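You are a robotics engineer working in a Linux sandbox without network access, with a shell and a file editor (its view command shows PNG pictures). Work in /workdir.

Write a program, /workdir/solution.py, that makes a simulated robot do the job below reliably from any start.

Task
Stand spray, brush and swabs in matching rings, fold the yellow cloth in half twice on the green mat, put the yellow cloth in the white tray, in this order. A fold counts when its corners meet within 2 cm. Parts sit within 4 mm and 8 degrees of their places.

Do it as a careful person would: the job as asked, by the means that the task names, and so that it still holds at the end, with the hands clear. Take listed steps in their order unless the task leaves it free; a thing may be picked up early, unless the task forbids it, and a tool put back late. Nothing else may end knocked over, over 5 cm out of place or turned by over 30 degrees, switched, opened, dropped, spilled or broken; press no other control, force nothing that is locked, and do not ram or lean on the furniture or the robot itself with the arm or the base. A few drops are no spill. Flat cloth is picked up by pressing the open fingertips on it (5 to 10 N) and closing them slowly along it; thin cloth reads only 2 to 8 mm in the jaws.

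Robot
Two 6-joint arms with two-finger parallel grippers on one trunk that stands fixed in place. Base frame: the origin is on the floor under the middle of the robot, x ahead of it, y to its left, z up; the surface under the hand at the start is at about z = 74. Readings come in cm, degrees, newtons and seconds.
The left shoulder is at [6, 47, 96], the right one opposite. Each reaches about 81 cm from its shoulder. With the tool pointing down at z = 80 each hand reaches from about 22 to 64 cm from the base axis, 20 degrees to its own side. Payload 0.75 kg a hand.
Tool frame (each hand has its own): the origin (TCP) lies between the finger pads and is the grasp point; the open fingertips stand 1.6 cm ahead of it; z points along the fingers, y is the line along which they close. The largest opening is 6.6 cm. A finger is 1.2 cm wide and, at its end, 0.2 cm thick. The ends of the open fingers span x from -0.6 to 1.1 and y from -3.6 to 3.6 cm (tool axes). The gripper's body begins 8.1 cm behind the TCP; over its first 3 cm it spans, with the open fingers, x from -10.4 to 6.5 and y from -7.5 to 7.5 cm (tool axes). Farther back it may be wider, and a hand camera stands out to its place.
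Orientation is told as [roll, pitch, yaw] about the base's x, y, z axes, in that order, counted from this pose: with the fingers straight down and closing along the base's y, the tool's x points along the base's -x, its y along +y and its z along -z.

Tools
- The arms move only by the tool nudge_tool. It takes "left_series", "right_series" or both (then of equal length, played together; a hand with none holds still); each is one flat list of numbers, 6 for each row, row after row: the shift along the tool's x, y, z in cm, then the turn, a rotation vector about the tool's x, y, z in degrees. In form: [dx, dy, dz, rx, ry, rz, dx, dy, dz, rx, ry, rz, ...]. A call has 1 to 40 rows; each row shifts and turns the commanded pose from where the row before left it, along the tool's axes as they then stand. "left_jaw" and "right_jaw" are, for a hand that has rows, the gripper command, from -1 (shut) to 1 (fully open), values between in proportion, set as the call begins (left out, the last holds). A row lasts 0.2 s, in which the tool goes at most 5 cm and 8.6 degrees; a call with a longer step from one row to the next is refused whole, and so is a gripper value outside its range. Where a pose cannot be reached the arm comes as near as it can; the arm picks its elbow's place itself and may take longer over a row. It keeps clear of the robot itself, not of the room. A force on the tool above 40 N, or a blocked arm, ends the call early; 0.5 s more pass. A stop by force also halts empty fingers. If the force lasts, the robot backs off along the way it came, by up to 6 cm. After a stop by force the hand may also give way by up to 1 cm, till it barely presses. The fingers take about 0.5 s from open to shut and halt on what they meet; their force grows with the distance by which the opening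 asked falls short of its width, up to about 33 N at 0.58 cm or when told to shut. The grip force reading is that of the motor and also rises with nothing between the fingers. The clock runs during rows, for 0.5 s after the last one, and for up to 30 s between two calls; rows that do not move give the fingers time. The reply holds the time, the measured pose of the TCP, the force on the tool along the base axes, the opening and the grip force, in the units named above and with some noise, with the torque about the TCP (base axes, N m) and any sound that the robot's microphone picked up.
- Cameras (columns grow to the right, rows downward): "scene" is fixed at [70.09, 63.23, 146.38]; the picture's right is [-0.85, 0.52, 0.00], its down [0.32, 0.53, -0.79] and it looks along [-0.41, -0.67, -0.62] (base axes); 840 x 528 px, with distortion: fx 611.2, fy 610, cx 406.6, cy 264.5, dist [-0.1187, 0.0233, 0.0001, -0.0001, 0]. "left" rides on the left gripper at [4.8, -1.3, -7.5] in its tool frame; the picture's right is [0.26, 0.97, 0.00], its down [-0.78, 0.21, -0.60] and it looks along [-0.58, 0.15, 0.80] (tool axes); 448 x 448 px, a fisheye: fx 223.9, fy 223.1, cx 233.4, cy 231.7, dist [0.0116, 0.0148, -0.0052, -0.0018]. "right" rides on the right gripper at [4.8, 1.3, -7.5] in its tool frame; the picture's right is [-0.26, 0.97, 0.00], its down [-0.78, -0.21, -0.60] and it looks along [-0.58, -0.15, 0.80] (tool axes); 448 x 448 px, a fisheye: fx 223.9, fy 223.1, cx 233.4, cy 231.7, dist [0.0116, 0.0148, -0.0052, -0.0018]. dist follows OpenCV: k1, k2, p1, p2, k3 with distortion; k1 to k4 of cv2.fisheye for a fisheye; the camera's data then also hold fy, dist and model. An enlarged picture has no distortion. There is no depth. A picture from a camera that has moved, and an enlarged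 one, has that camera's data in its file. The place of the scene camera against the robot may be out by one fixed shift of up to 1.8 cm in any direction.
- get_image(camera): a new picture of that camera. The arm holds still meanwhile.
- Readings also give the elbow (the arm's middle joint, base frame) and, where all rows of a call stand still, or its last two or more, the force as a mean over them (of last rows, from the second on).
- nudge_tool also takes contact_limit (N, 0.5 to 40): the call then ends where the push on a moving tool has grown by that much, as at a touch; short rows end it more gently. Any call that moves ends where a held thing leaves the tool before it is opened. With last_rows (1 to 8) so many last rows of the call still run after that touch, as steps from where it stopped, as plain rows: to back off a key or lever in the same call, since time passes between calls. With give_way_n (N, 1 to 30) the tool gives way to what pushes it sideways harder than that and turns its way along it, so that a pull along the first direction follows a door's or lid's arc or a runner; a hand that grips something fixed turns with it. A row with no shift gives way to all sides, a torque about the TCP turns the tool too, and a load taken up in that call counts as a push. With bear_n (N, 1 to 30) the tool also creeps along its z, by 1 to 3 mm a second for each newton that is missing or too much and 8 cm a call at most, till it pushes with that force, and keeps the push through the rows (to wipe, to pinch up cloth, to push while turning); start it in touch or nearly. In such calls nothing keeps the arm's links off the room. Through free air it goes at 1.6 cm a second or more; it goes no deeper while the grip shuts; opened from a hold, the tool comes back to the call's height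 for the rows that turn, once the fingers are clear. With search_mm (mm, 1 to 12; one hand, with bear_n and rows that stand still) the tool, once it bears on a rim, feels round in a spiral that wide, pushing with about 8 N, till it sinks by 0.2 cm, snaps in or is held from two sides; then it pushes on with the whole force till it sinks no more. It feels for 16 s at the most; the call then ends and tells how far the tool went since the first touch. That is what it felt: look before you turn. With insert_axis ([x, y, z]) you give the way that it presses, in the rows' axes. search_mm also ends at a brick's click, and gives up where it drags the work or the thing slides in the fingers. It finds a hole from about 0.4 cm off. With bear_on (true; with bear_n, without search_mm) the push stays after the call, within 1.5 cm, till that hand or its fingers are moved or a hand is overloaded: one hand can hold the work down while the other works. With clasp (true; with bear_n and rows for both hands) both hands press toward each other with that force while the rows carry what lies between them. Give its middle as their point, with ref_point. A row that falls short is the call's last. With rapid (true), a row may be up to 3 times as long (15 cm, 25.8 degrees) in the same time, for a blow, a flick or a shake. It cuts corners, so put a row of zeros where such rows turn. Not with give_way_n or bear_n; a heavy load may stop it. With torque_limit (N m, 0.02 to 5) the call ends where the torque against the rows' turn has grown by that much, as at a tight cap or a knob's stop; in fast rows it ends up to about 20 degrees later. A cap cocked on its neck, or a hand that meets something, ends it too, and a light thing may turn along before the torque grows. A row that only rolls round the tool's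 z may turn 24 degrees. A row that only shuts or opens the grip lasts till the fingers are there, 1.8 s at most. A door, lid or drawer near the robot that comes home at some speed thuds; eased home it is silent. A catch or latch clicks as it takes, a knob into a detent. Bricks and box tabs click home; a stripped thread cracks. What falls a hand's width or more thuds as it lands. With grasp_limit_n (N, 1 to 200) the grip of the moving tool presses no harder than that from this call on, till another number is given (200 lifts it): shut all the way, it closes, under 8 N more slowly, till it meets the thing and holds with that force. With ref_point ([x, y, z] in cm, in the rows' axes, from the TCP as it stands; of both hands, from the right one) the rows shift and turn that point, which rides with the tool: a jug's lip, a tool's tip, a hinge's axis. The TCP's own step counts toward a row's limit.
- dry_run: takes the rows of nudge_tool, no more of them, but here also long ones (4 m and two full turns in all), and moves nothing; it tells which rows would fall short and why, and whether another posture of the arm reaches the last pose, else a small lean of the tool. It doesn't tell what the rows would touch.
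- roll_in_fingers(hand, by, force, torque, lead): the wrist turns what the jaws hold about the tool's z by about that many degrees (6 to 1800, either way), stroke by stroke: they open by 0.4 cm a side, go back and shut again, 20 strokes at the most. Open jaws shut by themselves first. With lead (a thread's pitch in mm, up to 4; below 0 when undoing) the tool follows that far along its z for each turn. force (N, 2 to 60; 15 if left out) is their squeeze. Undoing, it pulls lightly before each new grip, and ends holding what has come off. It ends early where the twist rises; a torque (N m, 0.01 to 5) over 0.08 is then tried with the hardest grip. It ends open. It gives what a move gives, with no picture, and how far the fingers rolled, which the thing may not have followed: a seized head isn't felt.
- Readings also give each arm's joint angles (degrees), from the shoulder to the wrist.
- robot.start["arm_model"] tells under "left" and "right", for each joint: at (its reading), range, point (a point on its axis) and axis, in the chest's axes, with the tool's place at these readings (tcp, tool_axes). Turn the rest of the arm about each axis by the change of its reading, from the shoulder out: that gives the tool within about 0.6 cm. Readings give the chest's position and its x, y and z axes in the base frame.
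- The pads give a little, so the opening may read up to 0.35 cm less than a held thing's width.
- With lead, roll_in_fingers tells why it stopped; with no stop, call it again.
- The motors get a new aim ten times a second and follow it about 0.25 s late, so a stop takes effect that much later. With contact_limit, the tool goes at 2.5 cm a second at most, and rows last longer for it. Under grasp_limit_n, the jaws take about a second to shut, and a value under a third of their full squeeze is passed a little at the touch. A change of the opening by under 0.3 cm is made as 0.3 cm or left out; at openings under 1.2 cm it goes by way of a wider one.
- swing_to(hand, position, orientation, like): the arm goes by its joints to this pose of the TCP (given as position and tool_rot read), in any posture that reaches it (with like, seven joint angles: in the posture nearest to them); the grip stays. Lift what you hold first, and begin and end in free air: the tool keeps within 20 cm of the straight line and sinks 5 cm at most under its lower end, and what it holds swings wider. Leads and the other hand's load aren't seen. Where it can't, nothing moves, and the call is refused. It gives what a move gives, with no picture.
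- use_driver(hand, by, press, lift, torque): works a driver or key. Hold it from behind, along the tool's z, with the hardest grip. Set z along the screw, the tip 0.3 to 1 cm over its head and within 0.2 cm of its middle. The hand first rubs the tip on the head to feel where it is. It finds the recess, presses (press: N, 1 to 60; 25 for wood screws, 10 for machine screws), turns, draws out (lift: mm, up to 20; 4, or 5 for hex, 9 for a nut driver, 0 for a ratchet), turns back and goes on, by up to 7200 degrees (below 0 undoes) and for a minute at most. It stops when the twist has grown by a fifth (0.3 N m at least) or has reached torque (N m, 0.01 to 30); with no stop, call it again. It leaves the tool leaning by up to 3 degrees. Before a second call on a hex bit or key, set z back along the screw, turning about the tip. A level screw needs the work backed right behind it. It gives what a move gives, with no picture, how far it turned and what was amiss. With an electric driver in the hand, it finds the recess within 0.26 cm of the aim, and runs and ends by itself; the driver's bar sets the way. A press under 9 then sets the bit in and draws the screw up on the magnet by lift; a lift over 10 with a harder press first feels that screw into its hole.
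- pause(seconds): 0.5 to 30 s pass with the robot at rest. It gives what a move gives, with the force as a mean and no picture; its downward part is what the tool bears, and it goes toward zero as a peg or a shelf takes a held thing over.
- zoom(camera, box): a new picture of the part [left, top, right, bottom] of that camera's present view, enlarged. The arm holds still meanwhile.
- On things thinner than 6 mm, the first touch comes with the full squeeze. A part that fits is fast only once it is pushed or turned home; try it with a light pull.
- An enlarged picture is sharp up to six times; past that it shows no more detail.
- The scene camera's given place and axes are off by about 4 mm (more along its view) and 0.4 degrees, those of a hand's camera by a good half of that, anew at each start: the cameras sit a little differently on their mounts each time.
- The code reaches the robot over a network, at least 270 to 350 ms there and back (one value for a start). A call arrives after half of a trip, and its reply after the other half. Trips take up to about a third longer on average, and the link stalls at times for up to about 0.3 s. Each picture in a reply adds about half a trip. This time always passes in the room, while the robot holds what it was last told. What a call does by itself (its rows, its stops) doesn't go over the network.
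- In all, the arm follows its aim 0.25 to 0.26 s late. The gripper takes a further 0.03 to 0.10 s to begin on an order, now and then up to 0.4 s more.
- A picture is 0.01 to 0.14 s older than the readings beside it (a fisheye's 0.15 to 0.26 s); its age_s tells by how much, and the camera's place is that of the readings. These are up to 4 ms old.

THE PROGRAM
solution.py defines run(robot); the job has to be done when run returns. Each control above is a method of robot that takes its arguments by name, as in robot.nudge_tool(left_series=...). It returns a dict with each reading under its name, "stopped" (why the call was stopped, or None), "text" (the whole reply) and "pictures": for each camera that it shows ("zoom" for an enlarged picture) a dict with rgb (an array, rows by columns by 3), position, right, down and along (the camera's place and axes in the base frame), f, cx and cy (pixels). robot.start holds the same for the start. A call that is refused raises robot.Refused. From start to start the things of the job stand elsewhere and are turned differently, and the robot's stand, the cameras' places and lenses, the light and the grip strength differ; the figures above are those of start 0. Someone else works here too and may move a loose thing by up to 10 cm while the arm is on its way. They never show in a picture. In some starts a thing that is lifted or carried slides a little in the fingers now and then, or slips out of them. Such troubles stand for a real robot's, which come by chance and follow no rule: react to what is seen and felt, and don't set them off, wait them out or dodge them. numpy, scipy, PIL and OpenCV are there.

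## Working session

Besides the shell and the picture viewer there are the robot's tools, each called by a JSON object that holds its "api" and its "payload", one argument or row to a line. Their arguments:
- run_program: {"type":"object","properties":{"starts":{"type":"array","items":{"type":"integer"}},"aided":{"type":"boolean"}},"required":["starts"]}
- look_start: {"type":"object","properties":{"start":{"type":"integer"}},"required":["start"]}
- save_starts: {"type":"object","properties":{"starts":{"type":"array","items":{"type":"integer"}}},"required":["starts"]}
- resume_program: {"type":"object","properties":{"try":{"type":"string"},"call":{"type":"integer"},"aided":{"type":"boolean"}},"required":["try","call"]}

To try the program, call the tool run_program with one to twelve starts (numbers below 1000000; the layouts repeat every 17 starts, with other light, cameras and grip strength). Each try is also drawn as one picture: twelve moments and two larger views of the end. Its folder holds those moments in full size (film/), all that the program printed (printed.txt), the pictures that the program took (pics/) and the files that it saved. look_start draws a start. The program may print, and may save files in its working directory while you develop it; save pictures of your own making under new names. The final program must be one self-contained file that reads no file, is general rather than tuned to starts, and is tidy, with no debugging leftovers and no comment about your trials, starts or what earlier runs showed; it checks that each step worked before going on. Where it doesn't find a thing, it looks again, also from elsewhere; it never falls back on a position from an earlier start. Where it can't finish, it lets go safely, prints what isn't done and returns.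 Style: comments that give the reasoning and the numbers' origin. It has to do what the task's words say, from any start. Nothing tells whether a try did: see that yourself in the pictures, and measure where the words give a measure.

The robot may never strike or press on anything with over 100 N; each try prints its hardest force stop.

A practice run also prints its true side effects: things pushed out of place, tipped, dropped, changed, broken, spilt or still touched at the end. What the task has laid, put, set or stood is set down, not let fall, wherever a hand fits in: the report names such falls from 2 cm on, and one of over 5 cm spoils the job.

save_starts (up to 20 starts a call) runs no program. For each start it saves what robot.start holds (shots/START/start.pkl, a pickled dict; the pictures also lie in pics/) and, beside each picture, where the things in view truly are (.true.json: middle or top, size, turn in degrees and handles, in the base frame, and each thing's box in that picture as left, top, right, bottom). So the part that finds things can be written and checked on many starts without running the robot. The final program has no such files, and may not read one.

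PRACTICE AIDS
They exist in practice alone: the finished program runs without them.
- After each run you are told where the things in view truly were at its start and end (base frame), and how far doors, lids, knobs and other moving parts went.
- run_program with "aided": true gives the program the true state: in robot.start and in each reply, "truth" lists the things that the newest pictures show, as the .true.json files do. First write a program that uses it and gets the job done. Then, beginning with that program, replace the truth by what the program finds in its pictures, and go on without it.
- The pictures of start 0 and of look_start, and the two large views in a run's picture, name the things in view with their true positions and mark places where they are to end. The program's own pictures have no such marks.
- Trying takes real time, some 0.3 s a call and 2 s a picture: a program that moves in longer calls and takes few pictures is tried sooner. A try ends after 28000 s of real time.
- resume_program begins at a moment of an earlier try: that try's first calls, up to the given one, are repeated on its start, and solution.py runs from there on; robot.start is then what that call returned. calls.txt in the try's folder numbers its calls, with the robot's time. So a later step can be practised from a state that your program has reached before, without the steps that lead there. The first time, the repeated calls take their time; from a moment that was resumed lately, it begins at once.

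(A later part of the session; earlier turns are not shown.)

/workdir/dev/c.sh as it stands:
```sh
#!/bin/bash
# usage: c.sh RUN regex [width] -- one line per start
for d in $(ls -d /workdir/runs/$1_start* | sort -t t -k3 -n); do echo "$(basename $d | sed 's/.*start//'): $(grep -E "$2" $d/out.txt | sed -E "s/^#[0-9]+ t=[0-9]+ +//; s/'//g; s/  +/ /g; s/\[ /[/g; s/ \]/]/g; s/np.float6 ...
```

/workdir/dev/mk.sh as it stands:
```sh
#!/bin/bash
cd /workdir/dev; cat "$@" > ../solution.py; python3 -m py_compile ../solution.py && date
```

{"api": "run_program", "payload": {
  "starts": [0,20,36,52,72,91,109,127],
  "aided": true
}}

```text
start 0: the program ran to its end; ended at 79 s after 44 calls; force stops 0; side effects: none; picture: runs/045_start0/film.png
truly, at the start (base frame, cm): screen spray middle [61.4, -45.0, 79.6], turned 40.0 degrees; dust brush middle [69.0, -16.5, 78.2], turned 88.0 degrees; swab tube middle [67.9, -31.0, 78.0], turned -88.0 degrees; yellow cloth middle [46.0, 7.0, 74.3], its own corners [[27.6, 22.0, 74.3], [31.1, -10.2, 74.3], [63.3, -7.4, 74.3], [59.8, 24.8, 74.3]], 100% lying open; green mat top [47.3, 8.0, 74.2], turned 90.0 degrees; white tray top [39.1, -25.0, 74.4], turned 90.0 degrees; battery cell middle [34.8, -43.0, 75.5], turned -90.0 degrees; battery cell middle [38.8, -43.0, 75.5], turned 90.0 degrees; white tray middle [41.8, -25.0, 75.7], turned -90.0 degrees; battery cell middle [42.8, -43.0, 75.5], turned 90.0 degrees; battery cell middle [46.8, -43.0, 75.5], turned -90.0 degrees; cell rest middle [44.8, -43.0, 74.5], turned -90.0 degrees; battery cell middle [50.8, -43.0, 75.5], turned -90.0 degrees; battery cell middle [54.8, -43.0, 75.5], turned 90.0 degrees; lower battery shell middle [44.8, -64.0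, 74.6], turned -90.0 degrees
truly, at the end (base frame, cm): screen spray middle [61.4, -45.0, 79.6], turned 40.0 degrees; dust brush middle [69.0, -16.5, 78.2], turned 88.0 degrees; swab tube middle [67.9, -31.0, 78.0], turned -88.0 degrees; yellow cloth middle [38.2, 6.0, 74.4], its own corners [[45.2, 22.2, 74.3], [45.3, -10.2, 74.3], [48.3, -8.2, 74.3], [44.0, 23.7, 74.3]], 55% lying open; green mat top [47.3, 8.0, 74.2], turned 90.0 degrees; white tray top [39.1, -25.0, 74.4], turned 90.0 degrees; white tray middle [41.8, -25.0, 75.7], turned -90.0 degrees; battery cell middle [42.8, -43.0, 75.5], turned 90.0 degrees; battery cell middle [38.8, -43.0, 75.5], turned 90.0 degrees; battery cell middle [46.8, -43.0, 75.5], turned -90.0 degrees; battery cell middle [34.8, -43.0, 75.5], turned -90.0 degrees; cell rest middle [44.8, -43.0, 74.5], turned -90.0 degrees; battery cell middle [50.8, -43.0, 75.5], turned -90.0 degrees; battery cell middle [54.8, -43.0, 75.5], turned 90.0 degrees

start 20: the program ran to its end; ended at 84 s after 44 calls; force stops 0; side effects: none; picture: runs/045_start20/film.png
truly, at the start (base frame, cm): screen spray middle [63.0, -22.0, 79.6], turned 85.0 degrees; dust brush middle [58.3, -20.8, 78.2], turned 3.0 degrees; swab tube middle [67.3, -28.1, 78.0], turned 127.0 degrees; yellow cloth middle [45.0, 7.6, 74.3], its own corners [[26.7, 22.7, 74.3], [30.0, -9.4, 74.3], [62.2, -6.9, 74.3], [58.9, 25.3, 74.3]], 100% lying open; green mat top [47.3, 8.0, 74.2], turned 90.0 degrees; white tray top [39.1, -25.0, 74.4], turned 90.0 degrees; white tray middle [41.8, -25.0, 75.7], turned -90.0 degrees; battery cell middle [34.8, -43.0, 75.5], turned -90.0 degrees; battery cell middle [38.8, -43.0, 75.5], turned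 90.0 degrees; battery cell middle [42.8, -43.0, 75.5], turned 90.0 degrees; battery cell middle [46.8, -43.0, 75.5], turned -90.0 degrees; cell rest middle [44.8, -43.0, 74.5], turned -90.0 degrees; battery cell middle [50.8, -43.0, 75.5], turned -90.0 degrees; battery cell middle [54.8, -43.0, 75.5], turned 90.0 degrees
truly, at the end (base frame, cm): screen spray middle [63.0, -22.0, 79.6], turned 85.0 degrees; dust brush middle [58.3, -20.8, 78.2], turned 3.0 degrees; swab tube middle [67.3, -28.1, 78.0], turned 127.0 degrees; yellow cloth middle [39.3, 6.9, 74.5], its own corners [[45.8, 22.2, 74.3], [45.6, -10.1, 74.3], [50.9, -5.7, 74.3], [43.7, 25.6, 74.3]], 55% lying open; green mat top [47.3, 8.0, 74.2], turned 90.0 degrees; white tray top [39.1, -25.0, 74.4], turned 90.0 degrees; white tray middle [41.8, -25.0, 75.7], turned -90.0 degrees; port board middle [48.8, 58.8, 75.6], turned -90.0 degrees; loudspeaker middle [54.7, 58.8, 75.7], turned -90.0 degrees; battery cell middle [42.8, -43.0, 75.5], turned 90.0 degrees; battery cell middle [38.8, -43.0, 75.5], turned 90.0 degrees; battery cell middle [46.8, -43.0, 75.5], turned -90.0 degrees; cell rest middle [44.8, -43.0, 74.5], turned -90.0 degrees; battery cell middle [34.8, -43.0, 75.5], turned -90.0 degrees; battery cell middle [50.8, -43.0, 75.5], turned -90.0 degrees; battery cell middle [54.8, -43.0, 75.5], turned 90.0 degrees

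start 36: the program ran to its end; ended at 86 s after 43 calls; force stops 0; side effects: none; picture: runs/045_start36/film.png
truly, at the start (base frame, cm): screen spray middle [71.4, -23.9, 79.6], turned 0.0 degrees; dust brush middle [58.7, -35.9, 78.2], turned -178.0 degrees; swab tube middle [58.8, -26.3, 78.0], turned -145.0 degrees; yellow cloth middle [50.5, -1.5, 74.3], its own corners [[31.9, 13.1, 74.3], [35.9, -18.9, 74.3], [68.0, -15.5, 74.3], [64.0, 16.5, 74.3]], 100% lying open; green mat top [47.3, -2.0, 74.2], turned 90.0 degrees; white tray top [39.1, -35.0, 74.4], turned 90.0 degrees; white tray middle [41.8, -35.0, 75.7], turned -90.0 degrees; battery cell middle [34.8, -53.0, 75.5], turned -90.0 degrees; battery cell middle [38.8, -53.0, 75.5], turned 90.0 degrees; battery cell middle [42.8, -53.0, 75.5], turned 90.0 degrees; battery cell middle [46.8, -53.0, 75.5], turned -90.0 degrees; cell rest middle [44.8, -53.0, 74.5], turned -90.0 degrees; battery cell middle [50.8, -53.0, 75.5], turned -90.0 degrees; battery cell middle [54.8, -53.0, 75.5], turned 90.0 degrees
truly, at the end (base frame, cm): screen spray middle [71.4, -23.9, 79.6], turned 0.0 degrees; dust brush middle [58.7, -35.9, 78.2], turned -178.0 degrees; swab tube middle [58.8, -26.3, 78.0], turned -145.0 degrees; yellow cloth middle [38.3, -0.8, 74.4], its own corners [[45.6, 15.4, 74.3], [45.6, -17.0, 74.3], [46.6, -15.9, 74.5], [45.1, 16.3, 74.4]], 52% lying open; green mat top [47.3, -2.0, 74.2], turned 90.0 degrees; white tray top [39.1, -35.0, 74.4], turned 90.0 degrees; white tray middle [41.8, -35.0, 75.7], turned -90.0 degrees; battery cell middle [42.8, -53.0, 75.5], turned 90.0 degrees; battery cell middle [38.8, -53.0, 75.5], turned 90.0 degrees; battery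 cell middle [46.8, -53.0, 75.5], turned -90.0 degrees; cell rest middle [44.8, -53.0, 74.5], turned -90.0 degrees; battery cell middle [34.8, -53.0, 75.5], turned -90.0 degrees; battery cell middle [50.8, -53.0, 75.5], turned -90.0 degrees; battery cell middle [54.8, -53.0, 75.5], turned 90.0 degrees

start 52: the program ran to its end; ended at 82 s after 45 calls; force stops 0; side effects: none; picture: runs/045_start52/film.png
truly, at the start (base frame, cm): screen spray middle [67.2, -24.4, 79.6], turned -13.0 degrees; dust brush middle [61.3, -25.4, 78.2], turned -84.0 degrees; swab tube middle [62.6, -31.8, 78.0], turned 173.0 degrees; yellow cloth middle [46.0, 10.0, 74.3], its own corners [[29.6, 26.9, 74.3], [29.3, -5.4, 74.3], [61.6, -6.2, 74.3], [61.8, 26.1, 74.3]], 100% lying open; green mat top [47.3, 8.0, 74.2], turned 90.0 degrees; white tray top [39.1, -25.0, 74.4], turned 90.0 degrees; battery cell middle [38.8, -43.0, 75.5], turned 90.0 degrees; battery cell middle [34.8, -43.0, 75.5], turned -90.0 degrees; battery cell middle [42.8, -43.0, 75.5], turned 90.0 degrees; white tray middle [41.8, -25.0, 75.7], turned -90.0 degrees; battery cell middle [46.8, -43.0, 75.5], turned -90.0 degrees; cell rest middle [44.8, -43.0, 74.5], turned -90.0 degrees; battery cell middle [50.8, -43.0, 75.5], turned -90.0 degrees; battery cell middle [54.8, -43.0, 75.5], turned 90.0 degrees; lower battery shell middle [44.8, -64.0, 74.6], turned -90.0 degrees; upper battery shell middle [56.3, -64.0, 74.7], turned -90.0 degrees
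truly, at the end (base frame, cm): screen spray middle [67.2, -24.4, 79.6], turned -13.0 degrees; dust brush middle [61.3, -25.4, 78.2], turned -84.0 degrees; swab tube middle [62.6, -31.8, 78.0], turned 173.0 degrees; yellow cloth middle [37.6, 7.1, 74.6], its own corners [[41.4, 24.2, 74.3], [45.7, -7.8, 74.3], [46.4, -8.1, 74.5], [45.2, 24.2, 74.3]], 53% lying open; green mat top [47.3, 8.0, 74.2], turned 90.0 degrees; white tray top [39.1, -25.0, 74.4], turned 90.0 degrees; white tray middle [41.8, -25.0, 75.7], turned -90.0 degrees; battery cell middle [42.8, -43.0, 75.5], turned 90.0 degrees; battery cell middle [38.8, -43.0, 75.5], turned 90.0 degrees; cell rest middle [44.8, -43.0, 74.5], turned -90.0 degrees; battery cell middle [46.8, -43.0, 75.5], turned -90.0 degrees; battery cell middle [50.8, -43.0, 75.5], turned -90.0 degrees; battery cell middle [54.8, -43.0, 75.5], turned 90.0 degrees; loudspeaker middle [54.7, 58.8, 75.7], turned -90.0 degrees; module rest middle [53.3, 63.0, 74.7], turned -90.0 degrees

start 72: the program ran to its end; ended at 81 s after 43 calls; force stops 0; side effects: none; picture: runs/045_start72/film.png
truly, at the start (base frame, cm): screen spray middle [63.7, -40.5, 79.6], turned -136.0 degrees; dust brush middle [59.7, -25.6, 78.2], turned -145.0 degrees; swab tube middle [68.8, -22.5, 78.0], turned -136.0 degrees; yellow cloth middle [47.5, 6.2, 74.3], its own corners [[29.7, 21.9, 74.3], [32.0, -10.4, 74.3], [64.2, -8.8, 74.3], [62.0, 23.4, 74.3]], 100% lying open; green mat top [47.3, 3.0, 74.2], turned 90.0 degrees; white tray top [39.1, -30.0, 74.4], turned 90.0 degrees; white tray middle [41.8, -30.0, 75.7], turned -90.0 degrees; battery cell middle [34.8, -48.0, 75.5], turned -90.0 degrees; battery cell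 middle [38.8, -48.0, 75.5], turned 90.0 degrees; battery cell middle [42.8, -48.0, 75.5], turned 90.0 degrees; battery cell middle [46.8, -48.0, 75.5], turned -90.0 degrees; cell rest middle [44.8, -48.0, 74.5], turned -90.0 degrees; battery cell middle [50.8, -48.0, 75.5], turned -90.0 degrees; battery cell middle [54.8, -48.0, 75.5], turned 90.0 degrees; lower battery shell middle [44.8, -69.0, 74.6], turned -90.0 degrees
truly, at the end (base frame, cm): screen spray middle [63.7, -40.5, 79.6], turned -136.0 degrees; dust brush middle [59.7, -25.6, 78.2], turned -145.0 degrees; swab tube middle [68.8, -22.5, 78.0], turned -136.0 degrees; yellow cloth middle [38.6, 1.7, 74.4], its own corners [[46.0, 18.0, 74.3], [45.7, -14.4, 74.3], [47.8, -13.2, 74.3], [45.0, 19.0, 74.4]], 53% lying open; green mat top [47.3, 3.0, 74.2], turned 90.0 degrees; white tray top [39.1, -30.0, 74.4], turned 90.0 degrees; white tray middle [41.8, -30.0, 75.7], turned -90.0 degrees; port board middle [48.8, 53.8, 75.6], turned -90.0 degrees; loudspeaker middle [54.7, 53.8, 75.7], turned -90.0 degrees; battery cell middle [42.8, -48.0, 75.5], turned 90.0 degrees; battery cell middle [38.8, -48.0, 75.5], turned 90.0 degrees; battery cell middle [46.8, -48.0, 75.5], turned -90.0 degrees; cell rest middle [44.8, -48.0, 74.5], turned -90.0 degrees; battery cell middle [34.8, -48.0, 75.5], turned -90.0 degrees; battery cell middle [50.8, -48.0, 75.5], turned -90.0 degrees; battery cell middle [54.8, -48.0, 75.5], turned 90.0 degrees

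start 91: the program ran to its end; ended at 85 s after 44 calls; force stops 0; side effects: none; picture: runs/045_start91/film.png
truly, at the start (base frame, cm): screen spray middle [61.7, -24.2, 79.6], turned 8.0 degrees; dust brush middle [62.6, -29.8, 78.2], turned 40.0 degrees; swab tube middle [70.8, -25.1, 78.0], turned -26.0 degrees; yellow cloth middle [49.1, 4.6, 74.3], its own corners [[30.7, 19.5, 74.3], [34.2, -12.6, 74.3], [66.4, -9.7, 74.3], [62.9, 22.4, 74.3]], 100% lying open; green mat top [47.3, 8.0, 74.2], turned 90.0 degrees; white tray top [39.1, -25.0, 74.4], turned 90.0 degrees; white tray middle [41.8, -25.0, 75.7], turned -90.0 degrees; battery cell middle [34.8, -43.0, 75.5], turned -90.0 degrees; battery cell middle [38.8, -43.0, 75.5], turned 90.0 degrees; battery cell middle [42.8, -43.0, 75.5], turned 90.0 degrees; battery cell middle [46.8, -43.0, 75.5], turned -90.0 degrees; cell rest middle [44.8, -43.0, 74.5], turned -90.0 degrees; battery cell middle [50.8, -43.0, 75.5], turned -90.0 degrees; battery cell middle [54.8, -43.0, 75.5], turned 90.0 degrees; lower battery shell middle [44.8, -64.0, 74.6], turned -90.0 degrees
truly, at the end (base frame, cm): screen spray middle [61.7, -24.2, 79.6], turned 8.0 degrees; dust brush middle [62.6, -29.8, 78.2], turned 40.0 degrees; swab tube middle [70.8, -25.1, 78.0], turned -26.0 degrees; yellow cloth middle [39.0, 6.3, 74.5], its own corners [[46.0, 21.6, 74.3], [45.1, -10.7, 74.3], [50.1, -6.9, 74.3], [44.2, 24.7, 74.3]], 56% lying open; green mat top [47.3, 8.0, 74.2], turned 90.0 degrees; white tray top [39.1, -25.0, 74.4], turned 90.0 degrees; white tray middle [41.8, -25.0, 75.7], turned -90.0 degrees; port board middle [48.8, 58.8, 75.6], turned -90.0 degrees; loudspeaker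 middle [54.7, 58.8, 75.7], turned -90.0 degrees; battery cell middle [42.8, -43.0, 75.5], turned 90.0 degrees; battery cell middle [38.8, -43.0, 75.5], turned 90.0 degrees; battery cell middle [46.8, -43.0, 75.5], turned -90.0 degrees; cell rest middle [44.8, -43.0, 74.5], turned -90.0 degrees; battery cell middle [34.8, -43.0, 75.5], turned -90.0 degrees; battery cell middle [50.8, -43.0, 75.5], turned -90.0 degrees; battery cell middle [54.8, -43.0, 75.5], turned 90.0 degrees

start 109: the program ran to its end; ended at 82 s after 43 calls; force stops 0; side effects: none; picture: runs/045_start109/film.png
truly, at the start (base frame, cm): screen spray middle [67.1, -28.9, 79.6], turned -89.0 degrees; dust brush middle [61.1, -39.8, 78.2], turned 88.0 degrees; swab tube middle [60.5, -25.8, 78.0], turned -92.0 degrees; yellow cloth middle [49.2, 7.8, 74.3], its own corners [[32.6, 24.6, 74.3], [32.7, -7.7, 74.3], [65.0, -8.3, 74.3], [64.9, 24.0, 74.3]], 100% lying open; green mat top [47.3, 8.0, 74.2], turned 90.0 degrees; white tray top [39.1, -25.0, 74.4], turned 90.0 degrees; minus contact middle [35.6, -83.1, 75.5], turned -90.0 degrees; bridge contact middle [42.2, -83.1, 75.5], turned -90.0 degrees; contact rest middle [44.8, -85.5, 74.5], turned -90.0 degrees; lower battery shell middle [44.8, -64.0, 74.6], turned -90.0 degrees; white tray middle [41.8, -25.0, 75.7], turned -90.0 degrees; upper battery shell middle [56.3, -64.0, 74.7], turned -90.0 degrees; battery cell middle [34.8, -43.0, 75.5], turned -90.0 degrees
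truly, at the end (base frame, cm): screen spray middle [67.1, -28.9, 79.6], turned -89.0 degrees; dust brush middle [61.1, -39.8, 78.2], turned 88.0 degrees; swab tube middle [60.5, -25.8, 78.0], turned -92.0 degrees; yellow cloth middle [36.5, 5.7, 74.4], its own corners [[42.0, 22.4, 74.3], [42.9, -9.8, 74.3], [45.1, -10.3, 74.3], [45.5, 22.0, 74.3]], 56% lying open; green mat top [47.3, 8.0, 74.2], turned 90.0 degrees; white tray top [39.1, -25.0, 74.4], turned 90.0 degrees; white tray middle [41.8, -25.0, 75.7], turned -90.0 degrees; battery cell middle [42.8, -43.0, 75.5], turned 90.0 degrees; battery cell middle [38.8, -43.0, 75.5], turned 90.0 degrees; battery cell middle [46.8, -43.0, 75.5], turned -90.0 degrees; battery cell middle [34.8, -43.0, 75.5], turned -90.0 degrees; cell rest middle [44.8, -43.0, 74.5], turned -90.0 degrees; battery cell middle [50.8, -43.0, 75.5], turned -90.0 degrees; battery cell middle [54.8, -43.0, 75.5], turned 90.0 degrees; loudspeaker middle [54.7, 58.8, 75.7], turned -90.0 degrees

start 127: the program ran to its end; ended at 80 s after 45 calls; force stops 0; side effects: none; picture: runs/045_start127/film.png
truly, at the start (base frame, cm): screen spray middle [59.1, -27.2, 79.6], turned 175.0 degrees; dust brush middle [71.4, -20.6, 78.2], turned 16.0 degrees; swab tube middle [63.7, -17.4, 78.0], turned 33.0 degrees; yellow cloth middle [46.0, 5.9, 74.3], its own corners [[28.0, 21.3, 74.3], [30.7, -10.9, 74.3], [62.9, -8.9, 74.3], [60.3, 23.3, 74.3]], 100% lying open; green mat top [47.3, 8.0, 74.2], turned 90.0 degrees; white tray top [39.1, -25.0, 74.4], turned 90.0 degrees; white tray middle [41.8, -25.0, 75.7], turned -90.0 degrees; battery cell middle [42.8, -43.0, 75.5], turned 90.0 degrees; battery cell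 middle [38.8, -43.0, 75.5], turned 90.0 degrees; battery cell middle [46.8, -43.0, 75.5], turned -90.0 degrees; battery cell middle [34.8, -43.0, 75.5], turned -90.0 degrees; battery cell middle [50.8, -43.0, 75.5], turned -90.0 degrees; cell rest middle [44.8, -43.0, 74.5], turned -90.0 degrees; battery cell middle [54.8, -43.0, 75.5], turned 90.0 degrees; lower battery shell middle [44.8, -64.0, 74.6], turned -90.0 degrees
truly, at the end (base frame, cm): screen spray middle [59.1, -27.2, 79.6], turned 175.0 degrees; dust brush middle [71.4, -20.6, 78.2], turned 16.0 degrees; swab tube middle [63.7, -17.4, 78.0], turned 33.0 degrees; yellow cloth middle [38.4, 6.1, 74.4], its own corners [[45.7, 22.4, 74.3], [45.7, -10.0, 74.3], [47.0, -8.8, 74.3], [45.0, 23.3, 74.4]], 53% lying open; green mat top [47.3, 8.0, 74.2], turned 90.0 degrees; white tray top [39.1, -25.0, 74.4], turned 90.0 degrees; white tray middle [41.8, -25.0, 75.7], turned -90.0 degrees; battery cell middle [42.8, -43.0, 75.5], turned 90.0 degrees; cell rest middle [44.8, -43.0, 74.5], turned -90.0 degrees; battery cell middle [46.8, -43.0, 75.5], turned -90.0 degrees; battery cell middle [38.8, -43.0, 75.5], turned 90.0 degrees; battery cell middle [50.8, -43.0, 75.5], turned -90.0 degrees; battery cell middle [34.8, -43.0, 75.5], turned -90.0 degrees; battery cell middle [54.8, -43.0, 75.5], turned 90.0 degrees; loudspeaker middle [54.7, 58.8, 75.7], turned -90.0 degrees; module rest middle [53.3, 63.0, 74.7], turned -90.0 degrees
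```

```bash
cd /workdir; dev/c.sh 045 'SH|Error|Trouble' 90
```

```text
0: SH0 L [-.8 -.3] R [-.7 .1] c0 [0 0] c1 [0 0]|SH0 L [.4 -.7] R [.5 1.3] c0 [0 0] c1 [0 0]|SH0 L [1.5 -1.2] R [2 3] c0 [0 0] c1 [0 0]|
20: SH0 L [-.8 -.1] R [-.8 0] c0 [0 0] c1 [0 0]|SH1 L [1.5 -.8] R [1.9 3] c0 [0 0] c1 [-.1 0]|SH1 L [3.4 -2.1] R [4.4 5.3] c0 [0 0] c1 [-0 -.1]|
36: SH0 L [-.7 -.2] R [-.5 .1] c0 [0 0] c1 [0 0]|SH2 L [-.1 -.2] R [0 .4] c0 [0 0] c1 [0 0]|SH2 L [.9 -.5] R [1.1 1] c0 [0 0] c1 [0 0]|
52: SH0 L [-2.3 3.9] R [-2.2 0] c0 [0 0] c1 [0 0]|SH3 L [-1.3 4] R [-1.2 .5] c0 [0 -.1] c1 [0 0]|SH3 L [-.2 3.8] R [-.3 .7] c0 [0 -.2] c1 [.1 0]|
72: SH0 L [-1 -.2] R [-.9 0] c0 [0 0] c1 [0 0]|SH0 L [-.1 -.5] R [0 .6] c0 [0 0] c1 [0 0]|SH0 L [1 -1] R [1.2 2.1] c0 [0 0] c1 [0 0]|
91: SH0 L [-.7 .1] R [-.7 .1] c0 [0 0] c1 [0 0]|SH1 L [1.3 -.6] R [1.6 2.6] c0 [0 0] c1 [0 0]|SH1 L [3 -1.9] R [4 4.9] c0 [0 0] c1 [0 0]|
109: SH0 L [-1.9 3.5] R [-2 1.7] c0 [0 0] c1 [0 0]|SH2 L [-1.4 3.8] R [-1.5 1.8] c0 [-0 -.1] c1 [0 0]|SH2 L [-.4 3.5] R [-.5 2.2] c0 [-0 -.1] c1 [0 0]|
127: SH0 L [-1 -.1] R [-.9 -.1] c0 [0 0] c1 [0 0]|SH3 L [-.1 -.3] R [.2 .4] c0 [0 0] c1 [0 0]|SH3 L [.9 -.7] R [1.2 1.3] c0 [0 0] c1 [0 0]|
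```

```bash
cd /workdir/src; ls -la; wc -l *.py; cat b.sh mk.sh; cat a_base.py dbg.py
```

```text
total 176
drwxr-xr-x 3 agent agent  4096 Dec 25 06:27 .
drwxr-xr-x 9 agent agent  4096 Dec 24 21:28 ..
-rw-r--r-- 1 agent agent  6652 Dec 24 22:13 a_base.py
-rwxr-xr-x 1 agent agent   252 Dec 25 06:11 b.sh
-rw-r--r-- 1 agent agent 12004 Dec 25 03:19 b_rig.py
-rw-r--r-- 1 agent agent  5890 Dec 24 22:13 c_mat.py
-rw-r--r-- 1 agent agent 15326 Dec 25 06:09 d_solids.py
-rw-r--r-- 1 agent agent  4014 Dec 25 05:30 dbg.py
-rw-r--r-- 1 agent agent  7112 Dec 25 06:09 e_bench.py
-rw-r--r-- 1 agent agent 12688 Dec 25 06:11 f_items.py
-rw-r--r-- 1 agent agent 13430 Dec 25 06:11 g_cloth.py
-rw-r--r-- 1 agent agent 19302 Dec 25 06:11 h_fold.py
-rwxr-xr-x 1 agent agent   118 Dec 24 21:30 mk.sh
drwxr-xr-x 2 agent agent  4096 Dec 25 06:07 old
-rw-r--r-- 1 agent agent 14688 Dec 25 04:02 x_all.py
-rw-r--r-- 1 agent agent  1966 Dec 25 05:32 x_nip.py
-rw-r--r-- 1 agent agent  1823 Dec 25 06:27 x_shear.py
-rw-r--r-- 1 agent agent 10873 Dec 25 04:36 x_swing.py
-rw-r--r-- 1 agent agent   662 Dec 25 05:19 z_cloth.py
-rw-r--r-- 1 agent agent   396 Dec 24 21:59 z_items.py
-rw-r--r-- 1 agent agent  1007 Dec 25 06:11 z_main.py
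   168 a_base.py
   233 b_rig.py
   110 c_mat.py
   292 d_solids.py
    61 dbg.py
   137 e_bench.py
   230 f_items.py
   266 g_cloth.py
   332 h_fold.py
   191 x_all.py
    31 x_nip.py
    35 x_shear.py
   156 x_swing.py
    12 z_cloth.py
    12 z_items.py
    22 z_main.py
  2288 total
#!/bin/bash
cd /workdir/src; ./mk.sh b_rig.py c_mat.py d_solids.py e_bench.py f_items.py g_cloth.py h_fold.py z_main.py; python3 -c "import ast;ast.parse(open('/workdir/solution.py').read());print('ok')"; python3 -m pyflakes ../solution.py 2>&1 | head
#!/bin/bash
cd /workdir/src; cat a_base.py dbg.py "$@" > ../solution.py; python3 -m py_compile ../solution.py && date
import copy

import cv2
import numpy as np
from scipy.spatial import cKDTree
from scipy.spatial.transform import Rotation

# Lengths are in cm and angles in degrees throughout. A pose is a pair (point, 3 x 3 axes).
UP = np.array([0.0, 0.0, 1.0])
FINGERS_DOWN = np.diag([-1.0, 1.0, -1.0])   # the tool's axes at roll = pitch = yaw = 0
TABLE = 74.0                                # the world's heights are counted from the table top
MAT_TOP, MAT_SIZE = TABLE + 0.2, 41.6       # measured on the mat


class Trouble(Exception):
    """A step could not be finished; the message says which."""


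# ---------------------------------------------------------------- geometry

def unit(v):
    return v / (np.linalg.norm(v, axis=-1, keepdims=True) + 1e-12)


def length(v):
    return np.linalg.norm(v, axis=-1)


def turn(vector):
    return Rotation.from_rotvec(vector, degrees=True).as_matrix()


def turn_vector(matrix):
    return Rotation.from_matrix(matrix).as_rotvec(degrees=True)


def turn_between(a, b):
    """The shortest turn that takes direction a to direction b."""
    return turn(unit(np.cross(a, b)) * np.degrees(np.arccos(np.clip(unit(a) @ unit(b), -1, 1))))


def across(axis, toward):
    """The direction square to an axis that lies nearest to another direction."""
    return unit(toward - (toward @ axis) * axis)


def heading(angle):
    return np.array([np.cos(np.radians(angle)), np.sin(np.radians(angle)), 0.0])


def bearing(v):
    return np.degrees(np.arctan2(v[1], v[0]))


def wrap(angle):
    return (angle + 180) % 360 - 180


def at_height(point, z):
    return np.array([point[0], point[1], z], float)


def tool_axes(yaw, lean=0.0, toward=None):
    """Fingers down, turned by yaw, their tips then leant toward a bearing (the yaw if none is given)."""
    toward = yaw if toward is None else toward
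    return turn(heading(toward - 90) * lean) @ turn(UP * yaw) @ FINGERS_DOWN


def blend(a, b, share):
    """The pose that lies a share of the way from pose a to pose b."""
    return a[0] + share * (b[0] - a[0]), turn(share * turn_vector(b[1] @ a[1].T)) @ a[1]


# ---------------------------------------------------------------- cameras

class View:
    """A picture with its camera model. `blocked` marks pixels that show the camera's own hand."""

    def __init__(self, picture):
        self.rgb = picture["rgb"]
        self.eye = np.array(picture["position"], float)
        axes = np.array([picture["right"], picture["down"], picture["along"]], float).T
        self.axes = Rotation.from_matrix(axes).as_matrix()
        self.f = np.array([picture["f"], picture.get("fy", picture["f"])], float)
        self.centre = np.array([picture["cx"], picture["cy"]], float)
        self.fisheye = picture.get("model") == "fisheye"
        self.dist = np.array(picture.get("dist", [0.0] * 5), float)
        self.size = np.array(self.rgb.shape[1::-1])
        self.blocked = np.zeros(self.rgb.shape[:2], np.uint8)
        self.smooth = cv2.GaussianBlur(self.rgb.astype(np.float32), (0, 0), 0.7)

    def moved(self, shift, rotation, about):
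        view = copy.copy(self)
        view.eye = about + rotation @ (self.eye - about) + shift
        view.axes = rotation @ self.axes
        return view

    def _stretch(self, r):
        """The lens model's radial factor (OpenCV's; the tangential terms are under 0.1 px)."""
        k, r2 = self.dist, r * r
        if self.fisheye:
            return 1 + r2 * (k[0] + r2 * (k[1] + r2 * (k[2] + r2 * k[3])))
        return 1 + r2 * (k[0] + r2 * k[1])

    def project(self, points):
        local = (np.asarray(points) - self.eye) @ self.axes
        side = length(local[..., :2]) + 1e-9
        angle = np.arctan2(side, local[..., 2])
        # Angles far outside the field of view are capped, where the lens polynomial would fold back.
        r = np.minimum(angle, 1.6) if self.fisheye else np.tan(np.minimum(angle, 1.0))
        return local[..., :2] * (r * self._stretch(r) / side)[..., None] * self.f + self.centre

    def rays(self, pixels):
        xy = (np.asarray(pixels, float) - self.centre) / self.f
        r = seen = length(xy) + 1e-9
        for _ in range(8):
            r = seen / self._stretch(r)
        angle = r if self.fisheye else np.arctan(r)
        local = np.concatenate([xy * (np.sin(angle) / seen)[..., None], np.cos(angle)[..., None]], -1)
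        return local @ self.axes.T

    def on_level(self, pixels, z):
        rays = self.rays(pixels)
        return self.eye + rays * ((z - self.eye[2]) / np.minimum(rays[..., 2], -1e-3))[..., None]

    def sample(self, image, pixels):
        """Bilinear samples of an image, of this picture's size, at pixels of any shape."""
        flat = np.asarray(pixels, np.float32).reshape(-1, 2)
        # remap wants a map of under 32767 pixels a side, so the list is folded into rows.
        rows = np.resize(flat, (len(flat) // 256 + 1, 256, 2)) if len(flat) else np.zeros((1, 256, 2), np.float32)
        values = cv2.remap(np.asarray(image, np.float32), rows[..., 0], rows[..., 1], cv2.INTER_LINEAR)
        return values.reshape(rows.shape[0] * 256, -1)[:len(flat)].reshape(pixels.shape[:-1] + image.shape[2:])

    def shows(self, points):
        pixels = self.project(points)
        inside = ((pixels > 3) & (pixels < self.size - 4)).all(-1)
        column, row = np.moveaxis(np.clip(pixels, 0, self.size - 1).astype(int), -1, 0)
        return inside & (self.blocked[row, column] == 0)

    def block(self, points, margin=0):
        """Mark the convex hull of some points as hidden, on a copy of the mask."""
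        hull = cv2.convexHull(np.clip(self.project(points), -3000, 3000).astype(np.int32))
        self.blocked = cv2.fillConvexPoly(self.blocked.copy(), hull, 1)
        if margin:
            cv2.polylines(self.blocked, [hull], True, 1, 2 * int(margin))

    def colours(self, points):
        """The colours seen at some points, with the grain smoothed."""
        return self.sample(self.smooth, self.project(points))


def hsv(rgb):
    values = np.asarray(rgb, np.float32).reshape(-1, 1, 3) / 255
    return np.moveaxis((cv2.cvtColor(values, cv2.COLOR_RGB2HSV) if len(values) else values).reshape(rgb.shape), -1, 0)


def is_green(rgb):
    """The mat has hue 137 to 162 and saturation 0.3 to 0.45; the table's saturation is under 0.18."""
    hue, saturation, value = hsv(rgb)
    return (hue > 115) & (hue < 180) & (saturation > 0.22) & (value > 0.22)


def is_yellow(rgb):
    """The cloth has hue 42 to 61 and saturation 0.45 to 0.76; wood lies under hue 38."""
    hue, saturation, value = hsv(rgb)
    return (hue > 38) & (hue < 75) & (saturation > 0.3) & (value > 0.4)


import os as _os, re as _re, pickle as _pickle
from PIL import Image as _Image
np.set_printoptions(precision=2, suppress=True, linewidth=200)
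_m = _re.findall(r'start(\d+)', _os.getcwd())
START = int(_m[0]) if _m else -1
VAR = START // 17
class _Log:
    def __init__(s): s.f = open('out.txt', 'w') if _m else None; s.calls = []; s.n = 0; s.pics = []; s.truth = {}; s.clock = 0; s.ims = []
    def wrap(s, robot):
        log = s
        class W:
            def __getattr__(w, k):
                a = getattr(robot, k)
                if k in ('start', 'Refused'): return a
                def f(**kw):
                    r = a(**kw); log.n += 1; log.clock = r.get('clock', log.clock); log.see(r); return r
                return f
        s.see(robot.start); return W()
    def see(s, r):
        for t in r.get('truth') or []: s.truth[t['name'] + ('_top' if 'top' in t else '')] = t
    def call(s, rig, aims, reply, options):
        s.calls.append(dict(n=s.n, opt=dict(options), stopped=reply['stopped'], clock=reply['clock'], **{h.name: dict(aim=h.aim, read=h.read, joints=reply[h.name + '_joint angles'], slack=h.slack, moved=h in aims, gap=h.opening, F=reply[h.name + '_wrist_force']) for h in rig.hands}))
        extra = [l for l in reply['text'].split('\n') if l and not _re.match('(clock|left_|right_|chest|left joints|right joints|truth)', l)]
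        extra = [l for l in extra if "stops so far" not in l]
        if extra or reply["stopped"]: P('   text:', reply['stopped'], extra)
    def picture(s, rig, hand, view):
        s.pics.append(dict(n=s.n, cam=hand.name if hand else 'scene', off=(hand.shift, hand.rotation, hand.read[0]) if hand else rig.scene_error, pose=hand.pose if hand else None, gap=hand.opening if hand else None))
    drawing = False
    def edges(s, view, points, seen, good, first):
        if first: s.e = []
        s.e.append((view, points, seen, good))
    def draw(s, H):
        s.cov = np.linalg.inv(H)
        if not s.drawing: return
        last = s.e[-len(s.e) // 7:]
        for view in {id(e[0]): e[0] for e in last}.values():
            U = np.concatenate([view.project(e[1]) for e in last if e[0] is view]); S = np.concatenate([e[2] for e in last if e[0] is view]); G = np.concatenate([e[3] for e in last if e[0] is view])
            if not S.any(): continue
            a = np.maximum(U[S].min(0) - 15, 0).astype(int); b = np.minimum(U[S].max(0) + 15, view.size).astype(int); z = 300 / max(b - a)
            m = cv2.resize(view.rgb[a[1]:b[1], a[0]:b[0]], None, fx=z, fy=z, interpolation=cv2.INTER_CUBIC)
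            for u, sn, g in zip(U, S, G): cv2.circle(m, tuple(((u - a + .5) * z).astype(int).tolist()), 1, (0, 255, 0) if g else (255, 0, 255) if sn else (255, 255, 0), -1)
            s.k = getattr(s, 'k', 0) + 1; cv2.putText(m, str(s.n), (2, 12), 0, .45, (255, 255, 0)); s.image(m, '%03d' % s.k)
    def keep(s, tag, *views, **extra):
        if _m: _pickle.dump(dict(views=[{k: v for k, v in w.__dict__.items() if k != 'smooth'} for w in views], truth=s.truth.get('yellow cloth'), **extra), open(f'keep_{s.n:03d}_{tag}.pkl', 'wb'))
    def save(s):
        _pickle.dump(dict(calls=s.calls, pics=s.pics), open('log.pkl', 'wb'))
    def image(s, m, tag=''):
        if _m: _Image.fromarray(m).save(f'dbg_{s.n:03d}_{tag}.png')
        else: s.ims.append(m)
LOG = _Log()
def P(*a): print(f'#{LOG.n} t={LOG.clock:.0f}', *a, file=LOG.f, flush=True)
def SHOW(tag, *hands):
    for h in hands:
        p, R = h.pose; P(tag, h.name[0], p, Rotation.from_matrix(R @ FINGERS_DOWN).as_euler('xyz', degrees=True).round(1), 'gap', h.opening, 'lag', h.aim[0] - h.read[0], 'F', LOG.calls[-1][h.name]['F'])
def TRUE(name):
    t = LOG.truth.get(name); return None if t is None else (t.get('own_corners') or (t.get('centre'), t.get('tilt')))

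def SHOWMISS(poses):
    P('  miss', *[x for h, p in poses.items() for x in (h.name[0], p[0] - h.pose[0], turn_vector(p[1] @ h.pose[1].T).round(1))])
NAMES = dict(spray='screen spray', brush='dust brush', swabs='swab tube')
```

```bash
cd /workdir/src; cat b_rig.py
```

```text
# ---------------------------------------------------------------- the robot

FULL_OPENING = 6.6
TIP = 1.6            # the fingertips stand this far ahead of the TCP
# Friction lets each joint rest anywhere within so many degrees of its aim (measured with small steps).
DEAD_BAND = np.array([0.14, 1.05, 0.42, 0.12, 0.23, 0.12])
SAG = 0.033          # degrees that the shoulder hangs lower for each further cm of reach (measured)


def finger_corners(opening, side):
    """Corners of one finger in the tool frame: a wedge that widens from its tip to 5.2 by 2.7 cm."""
    levels = ((TIP, 0.6, 0.0, 0.3), (-3.5, 2.7, 0.0, 2.7), (-8.1, 2.3, 0.0, 2.7))
    return np.array([[x, side * (opening / 2 + y), z]
                     for z, half, *faces in levels for x in (-half, half) for y in faces])


class Hand:
    """One hand: its readings, its arm's geometry, and how far it truly lies from where it is read.

    The true pose differs from the read one by a shift and a turn about the TCP that change only slowly
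    with the posture, so they are kept from one look of the hand's camera to the next.
    """

    def __init__(self, name, start):
        self.name = name
        self.side = 1 if name == "left" else -1
        model = start["arm_model"][name]
        chain = np.array([model["point"][k] for k in (1, 3, 5)] + [model["tcp"]], float)
        self.shoulder = start["chest position"] + chain[0] @ start["chest axes"]
        self.upper_arm, self.forearm, self.wrist_to_tcp = length(np.diff(chain, axis=0))
        self.shift, self.rotation = np.zeros(3), np.eye(3)
        self.slack = np.zeros(6)   # where each joint's aim lies in its dead band
        self.note(start)
        self.anchor()

    def note(self, reply):
        angles = Rotation.from_euler("xyz", reply[self.name + "_tool_rot"], degrees=True)
        self.read = np.array(reply[self.name + "_position"], float), angles.as_matrix() @ FINGERS_DOWN
        self.opening = reply[self.name + "_finger_gap"]

    @property
    def pose(self):
        return self.read[0] + self.shift, self.rotation @ self.read[1]

    def as_read(self, pose):
        return pose[0] - self.shift, self.rotation.T @ pose[1]

    def correct(self, shift, rotation):
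        self.shift, self.rotation = self.shift + shift, rotation @ self.rotation

    def elbow_and_wrist(self, read):
        wrist = read[0] - self.wrist_to_tcp * read[1][:, 2]
        span = wrist - self.shoulder
        along = (length(span) + (self.upper_arm ** 2 - self.forearm ** 2) / length(span)) / 2
        rise = np.sqrt(max(self.upper_arm ** 2 - along ** 2, 4.0))
        return self.shoulder + along * unit(span) + rise * across(unit(span), UP), wrist

    def stretch(self, pose):
        """How far the wrist lies beyond the arm's full length."""
        return length(self.elbow_and_wrist(self.as_read(pose))[1] - self.shoulder) - self.upper_arm - self.forearm

    def shoulder_is_free(self, pose):
        """The shoulder's range ends with the upper arm 8.8 degrees above level."""
        return unit(self.elbow_and_wrist(self.as_read(pose))[0] - self.shoulder)[2] > np.sin(np.radians(10))

    def roll(self, pose):
        """How far the last joint is turned from its middle."""
        read = self.as_read(pose)
        elbow, wrist = self.elbow_and_wrist(read)
        _, closing, fingers = read[1].T
        upright = wrap(bearing(wrist - self.shoulder) - bearing(closing) + 90)
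        hinge = np.cross(wrist - elbow, fingers)
        return upright + wrap(np.degrees(np.arctan2(np.cross(hinge, closing) @ fingers, hinge @ closing)) - upright)

    def within_reach(self, pose, pivot=np.zeros(3)):
        """A pose, leant about a point of the tool away from the shoulder as far as reach asks for."""
        point, hinge = pose[0] + pose[1] @ pivot, heading(bearing(pose[0] - self.shoulder) - 90)
        for lean in range(50):
            axes = turn(hinge * lean) @ pose[1]
            leant = point - axes @ pivot, axes
            if self.stretch(leant) < -2.0 and self.shoulder_is_free(leant):
                break
        return leant

    def reaches(self, pose):
        """Whether the arm takes a pose with something to spare at each of its limits."""
        read = self.as_read(pose)
        elbow, wrist = self.elbow_and_wrist(read)
        return (self.stretch(pose) < -1.2 and self.shoulder_is_free(pose)
                and unit(wrist - elbow) @ read[1][:, 2] < np.cos(np.radians(20))   # a straight wrist spins the forearm
                and abs(self.roll(pose)) < 169)                                    # the last joint ends at 175

    def jacobian(self, read):
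        """How the tool shifts and turns for one degree of each of the six joints."""
        elbow, wrist = self.elbow_and_wrist(read)
        hinge, forearm, tool = unit(np.cross(UP, wrist - self.shoulder)), unit(wrist - elbow), read[1][:, 2]
        axes = np.array([UP, hinge, hinge, forearm, unit(np.cross(forearm, tool)), tool])
        pivots = np.array([self.shoulder, self.shoulder, elbow, wrist, wrist, wrist])
        return np.c_[np.radians(np.cross(axes, read[0] - pivots)), axes].T

    def joint_steps(self, start, end):
        """The joints' steps between two near poses (damped, for a stretched arm)."""
        jacobian = self.jacobian(end)
        step = np.r_[end[0] - start[0], turn_vector(end[1] @ start[1].T)]
        return np.linalg.solve(jacobian.T @ jacobian + 1e-4 * np.eye(6), jacobian.T @ step)

    def aim_for(self, read):
        """The command under which the arm, with its present slack, rests at a pose."""
        lag = self.slack.copy()
        lag[1] -= SAG * (length((read[0] - self.shoulder)[:2]) - 30)
        step = self.jacobian(read) @ lag
        return read[0] + step[:3], turn(step[3:]) @ read[1]

    def lead(self, start, end):
        """The command for a short step: each joint that has to move is aimed across its dead band first."""
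        # The factor lets a step of a tenth of the band ask for all of it, yet ignores the readings' noise.
        self.slack = np.clip(self.slack + 20 * self.joint_steps(start, end), -DEAD_BAND, DEAD_BAND)
        return self.aim_for(end)

    def anchor(self):
        """Count further steps from where the hand has got to."""
        self.goal, self.aim = self.read, self.aim_for(self.read)


def steps_between(starts, ends, step, angle):
    """Several hands' moves, cut into as many equal steps as the longest needs."""
    count = max(max(length(b[0] - a[0]) / step, length(turn_vector(b[1] @ a[1].T)) / angle, 1)
                for a, b in zip(starts, ends))
    count = int(np.ceil(count))
    return [[blend(a, b, (k + 1) / count) for a, b in zip(starts, ends)] for k in range(count)]


class Rig:
    """The robot's controls, in true poses."""

    def __init__(self, robot):
        self.robot = robot
        self.left, self.right = self.hands = Hand("left", robot.start), Hand("right", robot.start)
        self.scene_error = np.zeros(3), np.eye(3)

    def play(self, hands, stages, jaws=None, hold=0, **options):
        """Lead the commanded poses through stages (one pose a hand). Returns why it was stopped, or None."""
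        rows = []
        for stage in stages:
            for aims in steps_between([hand.aim for hand in hands], stage, 4.9, 8.4):   # the limits of a row
                rows.append([np.r_[(aim[0] - hand.aim[0]) @ hand.aim[1], turn_vector(hand.aim[1].T @ aim[1])]
                             for hand, aim in zip(hands, aims)])
                for hand, aim in zip(hands, aims):
                    hand.aim = aim
        rows = np.array(rows + [np.zeros((len(hands), 6))] * hold).round(4)
        for hand, opening in (jaws or {}).items():
            options[hand.name + "_jaw"] = float(np.clip(2 * opening / FULL_OPENING - 1, -1, 1))
        for first in range(0, len(rows), 40):
            series = {hand.name + "_series": rows[first:first + 40, k].ravel().tolist() for k, hand in enumerate(hands)}
            reply = self.robot.nudge_tool(**series, **options)
            for hand in self.hands:
                hand.note(reply)
            LOG.call(self, hands, reply, options)  # dbg
            if reply["stopped"]:
                for hand in hands:
                    # A stop makes the measured pose the commanded one.
                    hand.goal, hand.aim, hand.slack = hand.read, hand.read, np.zeros(6)
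                break
        return reply["stopped"]

    def move(self, paths, step=3.0, pressing=False, **options):
        """Take hands through lists of true poses, `step` cm to a row of 0.2 s.

        With `pressing`, what a hand falls short is kept as a push, and the next move goes on from the goal.
        """
        hands = list(paths)
        last, stages = [hand.goal for hand in hands], []
        for poses in zip(*paths.values()):
            for reads in steps_between(last, [hand.as_read(pose) for hand, pose in zip(hands, poses)], step, 6.5):
                stages.append([hand.lead(a, b) for hand, a, b in zip(hands, last, reads)])
                last = reads
        for hand, goal in zip(hands, last):
            hand.goal = goal
        stopped = self.play(hands, stages, **options)
        if not (pressing or stopped):
            for hand in hands:
                hand.anchor()
        return stopped

    def stay(self, hands, rows, **options):
        return self.play(hands, [[hand.aim for hand in hands]], hold=rows - 1, **options)

    def push(self, shifts, rows, **options):
        """Shift the commands of hands that touch something, so that they keep their push."""
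        self.play(list(shifts), [[(hand.aim[0] + shift * (k + 1) / rows, hand.aim[1]) for hand, shift in shifts.items()]
                                 for k in range(rows)], **options)

    def ease(self, hands):
        """Take a push back without moving."""
        for hand in hands:
            hand.goal = hand.read
        self.move({hand: [hand.pose] for hand in hands}, hold=1)

    def look(self, hand=None, box=None):
        """A picture from a hand's camera or the scene camera, whole or enlarged, in its true place."""
        camera = hand.name if hand else "scene"
        if box is None:
            view = View(self.robot.get_image(camera=camera)["pictures"][camera])
        else:
            view = View(self.robot.zoom(camera=camera, box=box)["pictures"]["zoom"])
        LOG.picture(self, hand, view)  # dbg
        if hand is None:
            return view.moved(*self.scene_error, view.eye)
        view = view.moved(hand.shift, hand.rotation, hand.read[0])
        point, axes = hand.pose
        for side in (1, -1):
            corners = finger_corners(hand.opening, side)
            # Points along all chords, since a fisheye bends the finger's edges.
            chords = corners[:, None, None] + np.linspace(0, 1, 5)[:, None] * (corners - corners[:, None])[:, :, None]
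            chords = chords.reshape(-1, 3)
            view.block(point + chords[chords[:, 2] > -6] @ axes.T, margin=0.02 * view.f[0])
        if view.fisheye:
            pixels = np.dstack(np.meshgrid(*map(np.arange, view.size)))
            # The lens shows 61 degrees to each side, and the gripper's body fills what looks backward.
            rays = view.rays(pixels)
            view.blocked |= (rays @ view.axes[:, 2] < np.cos(np.radians(61))) | (rays @ axes[:, 2] < 0.1)
        return view

    def enlarge(self, hand, whole, points, margin):
        """An enlarged picture of some points, with a margin in cm; `whole` is the camera's present view."""
        pixels = whole.project(points)
        middle = (pixels.min(0) + pixels.max(0)) / 2
        half = np.ptp(pixels, axis=0) / 2 + margin * whole.f / length(np.mean(points, 0) - whole.eye)
        half = whole.size * np.clip((half / whole.size).max(), 1 / 12, 1 / 3)   # sharp up to six times
        middle = np.clip(middle, half, whole.size - half)
        return self.look(hand, [int(x) for x in np.r_[middle - half, middle + half]])
```

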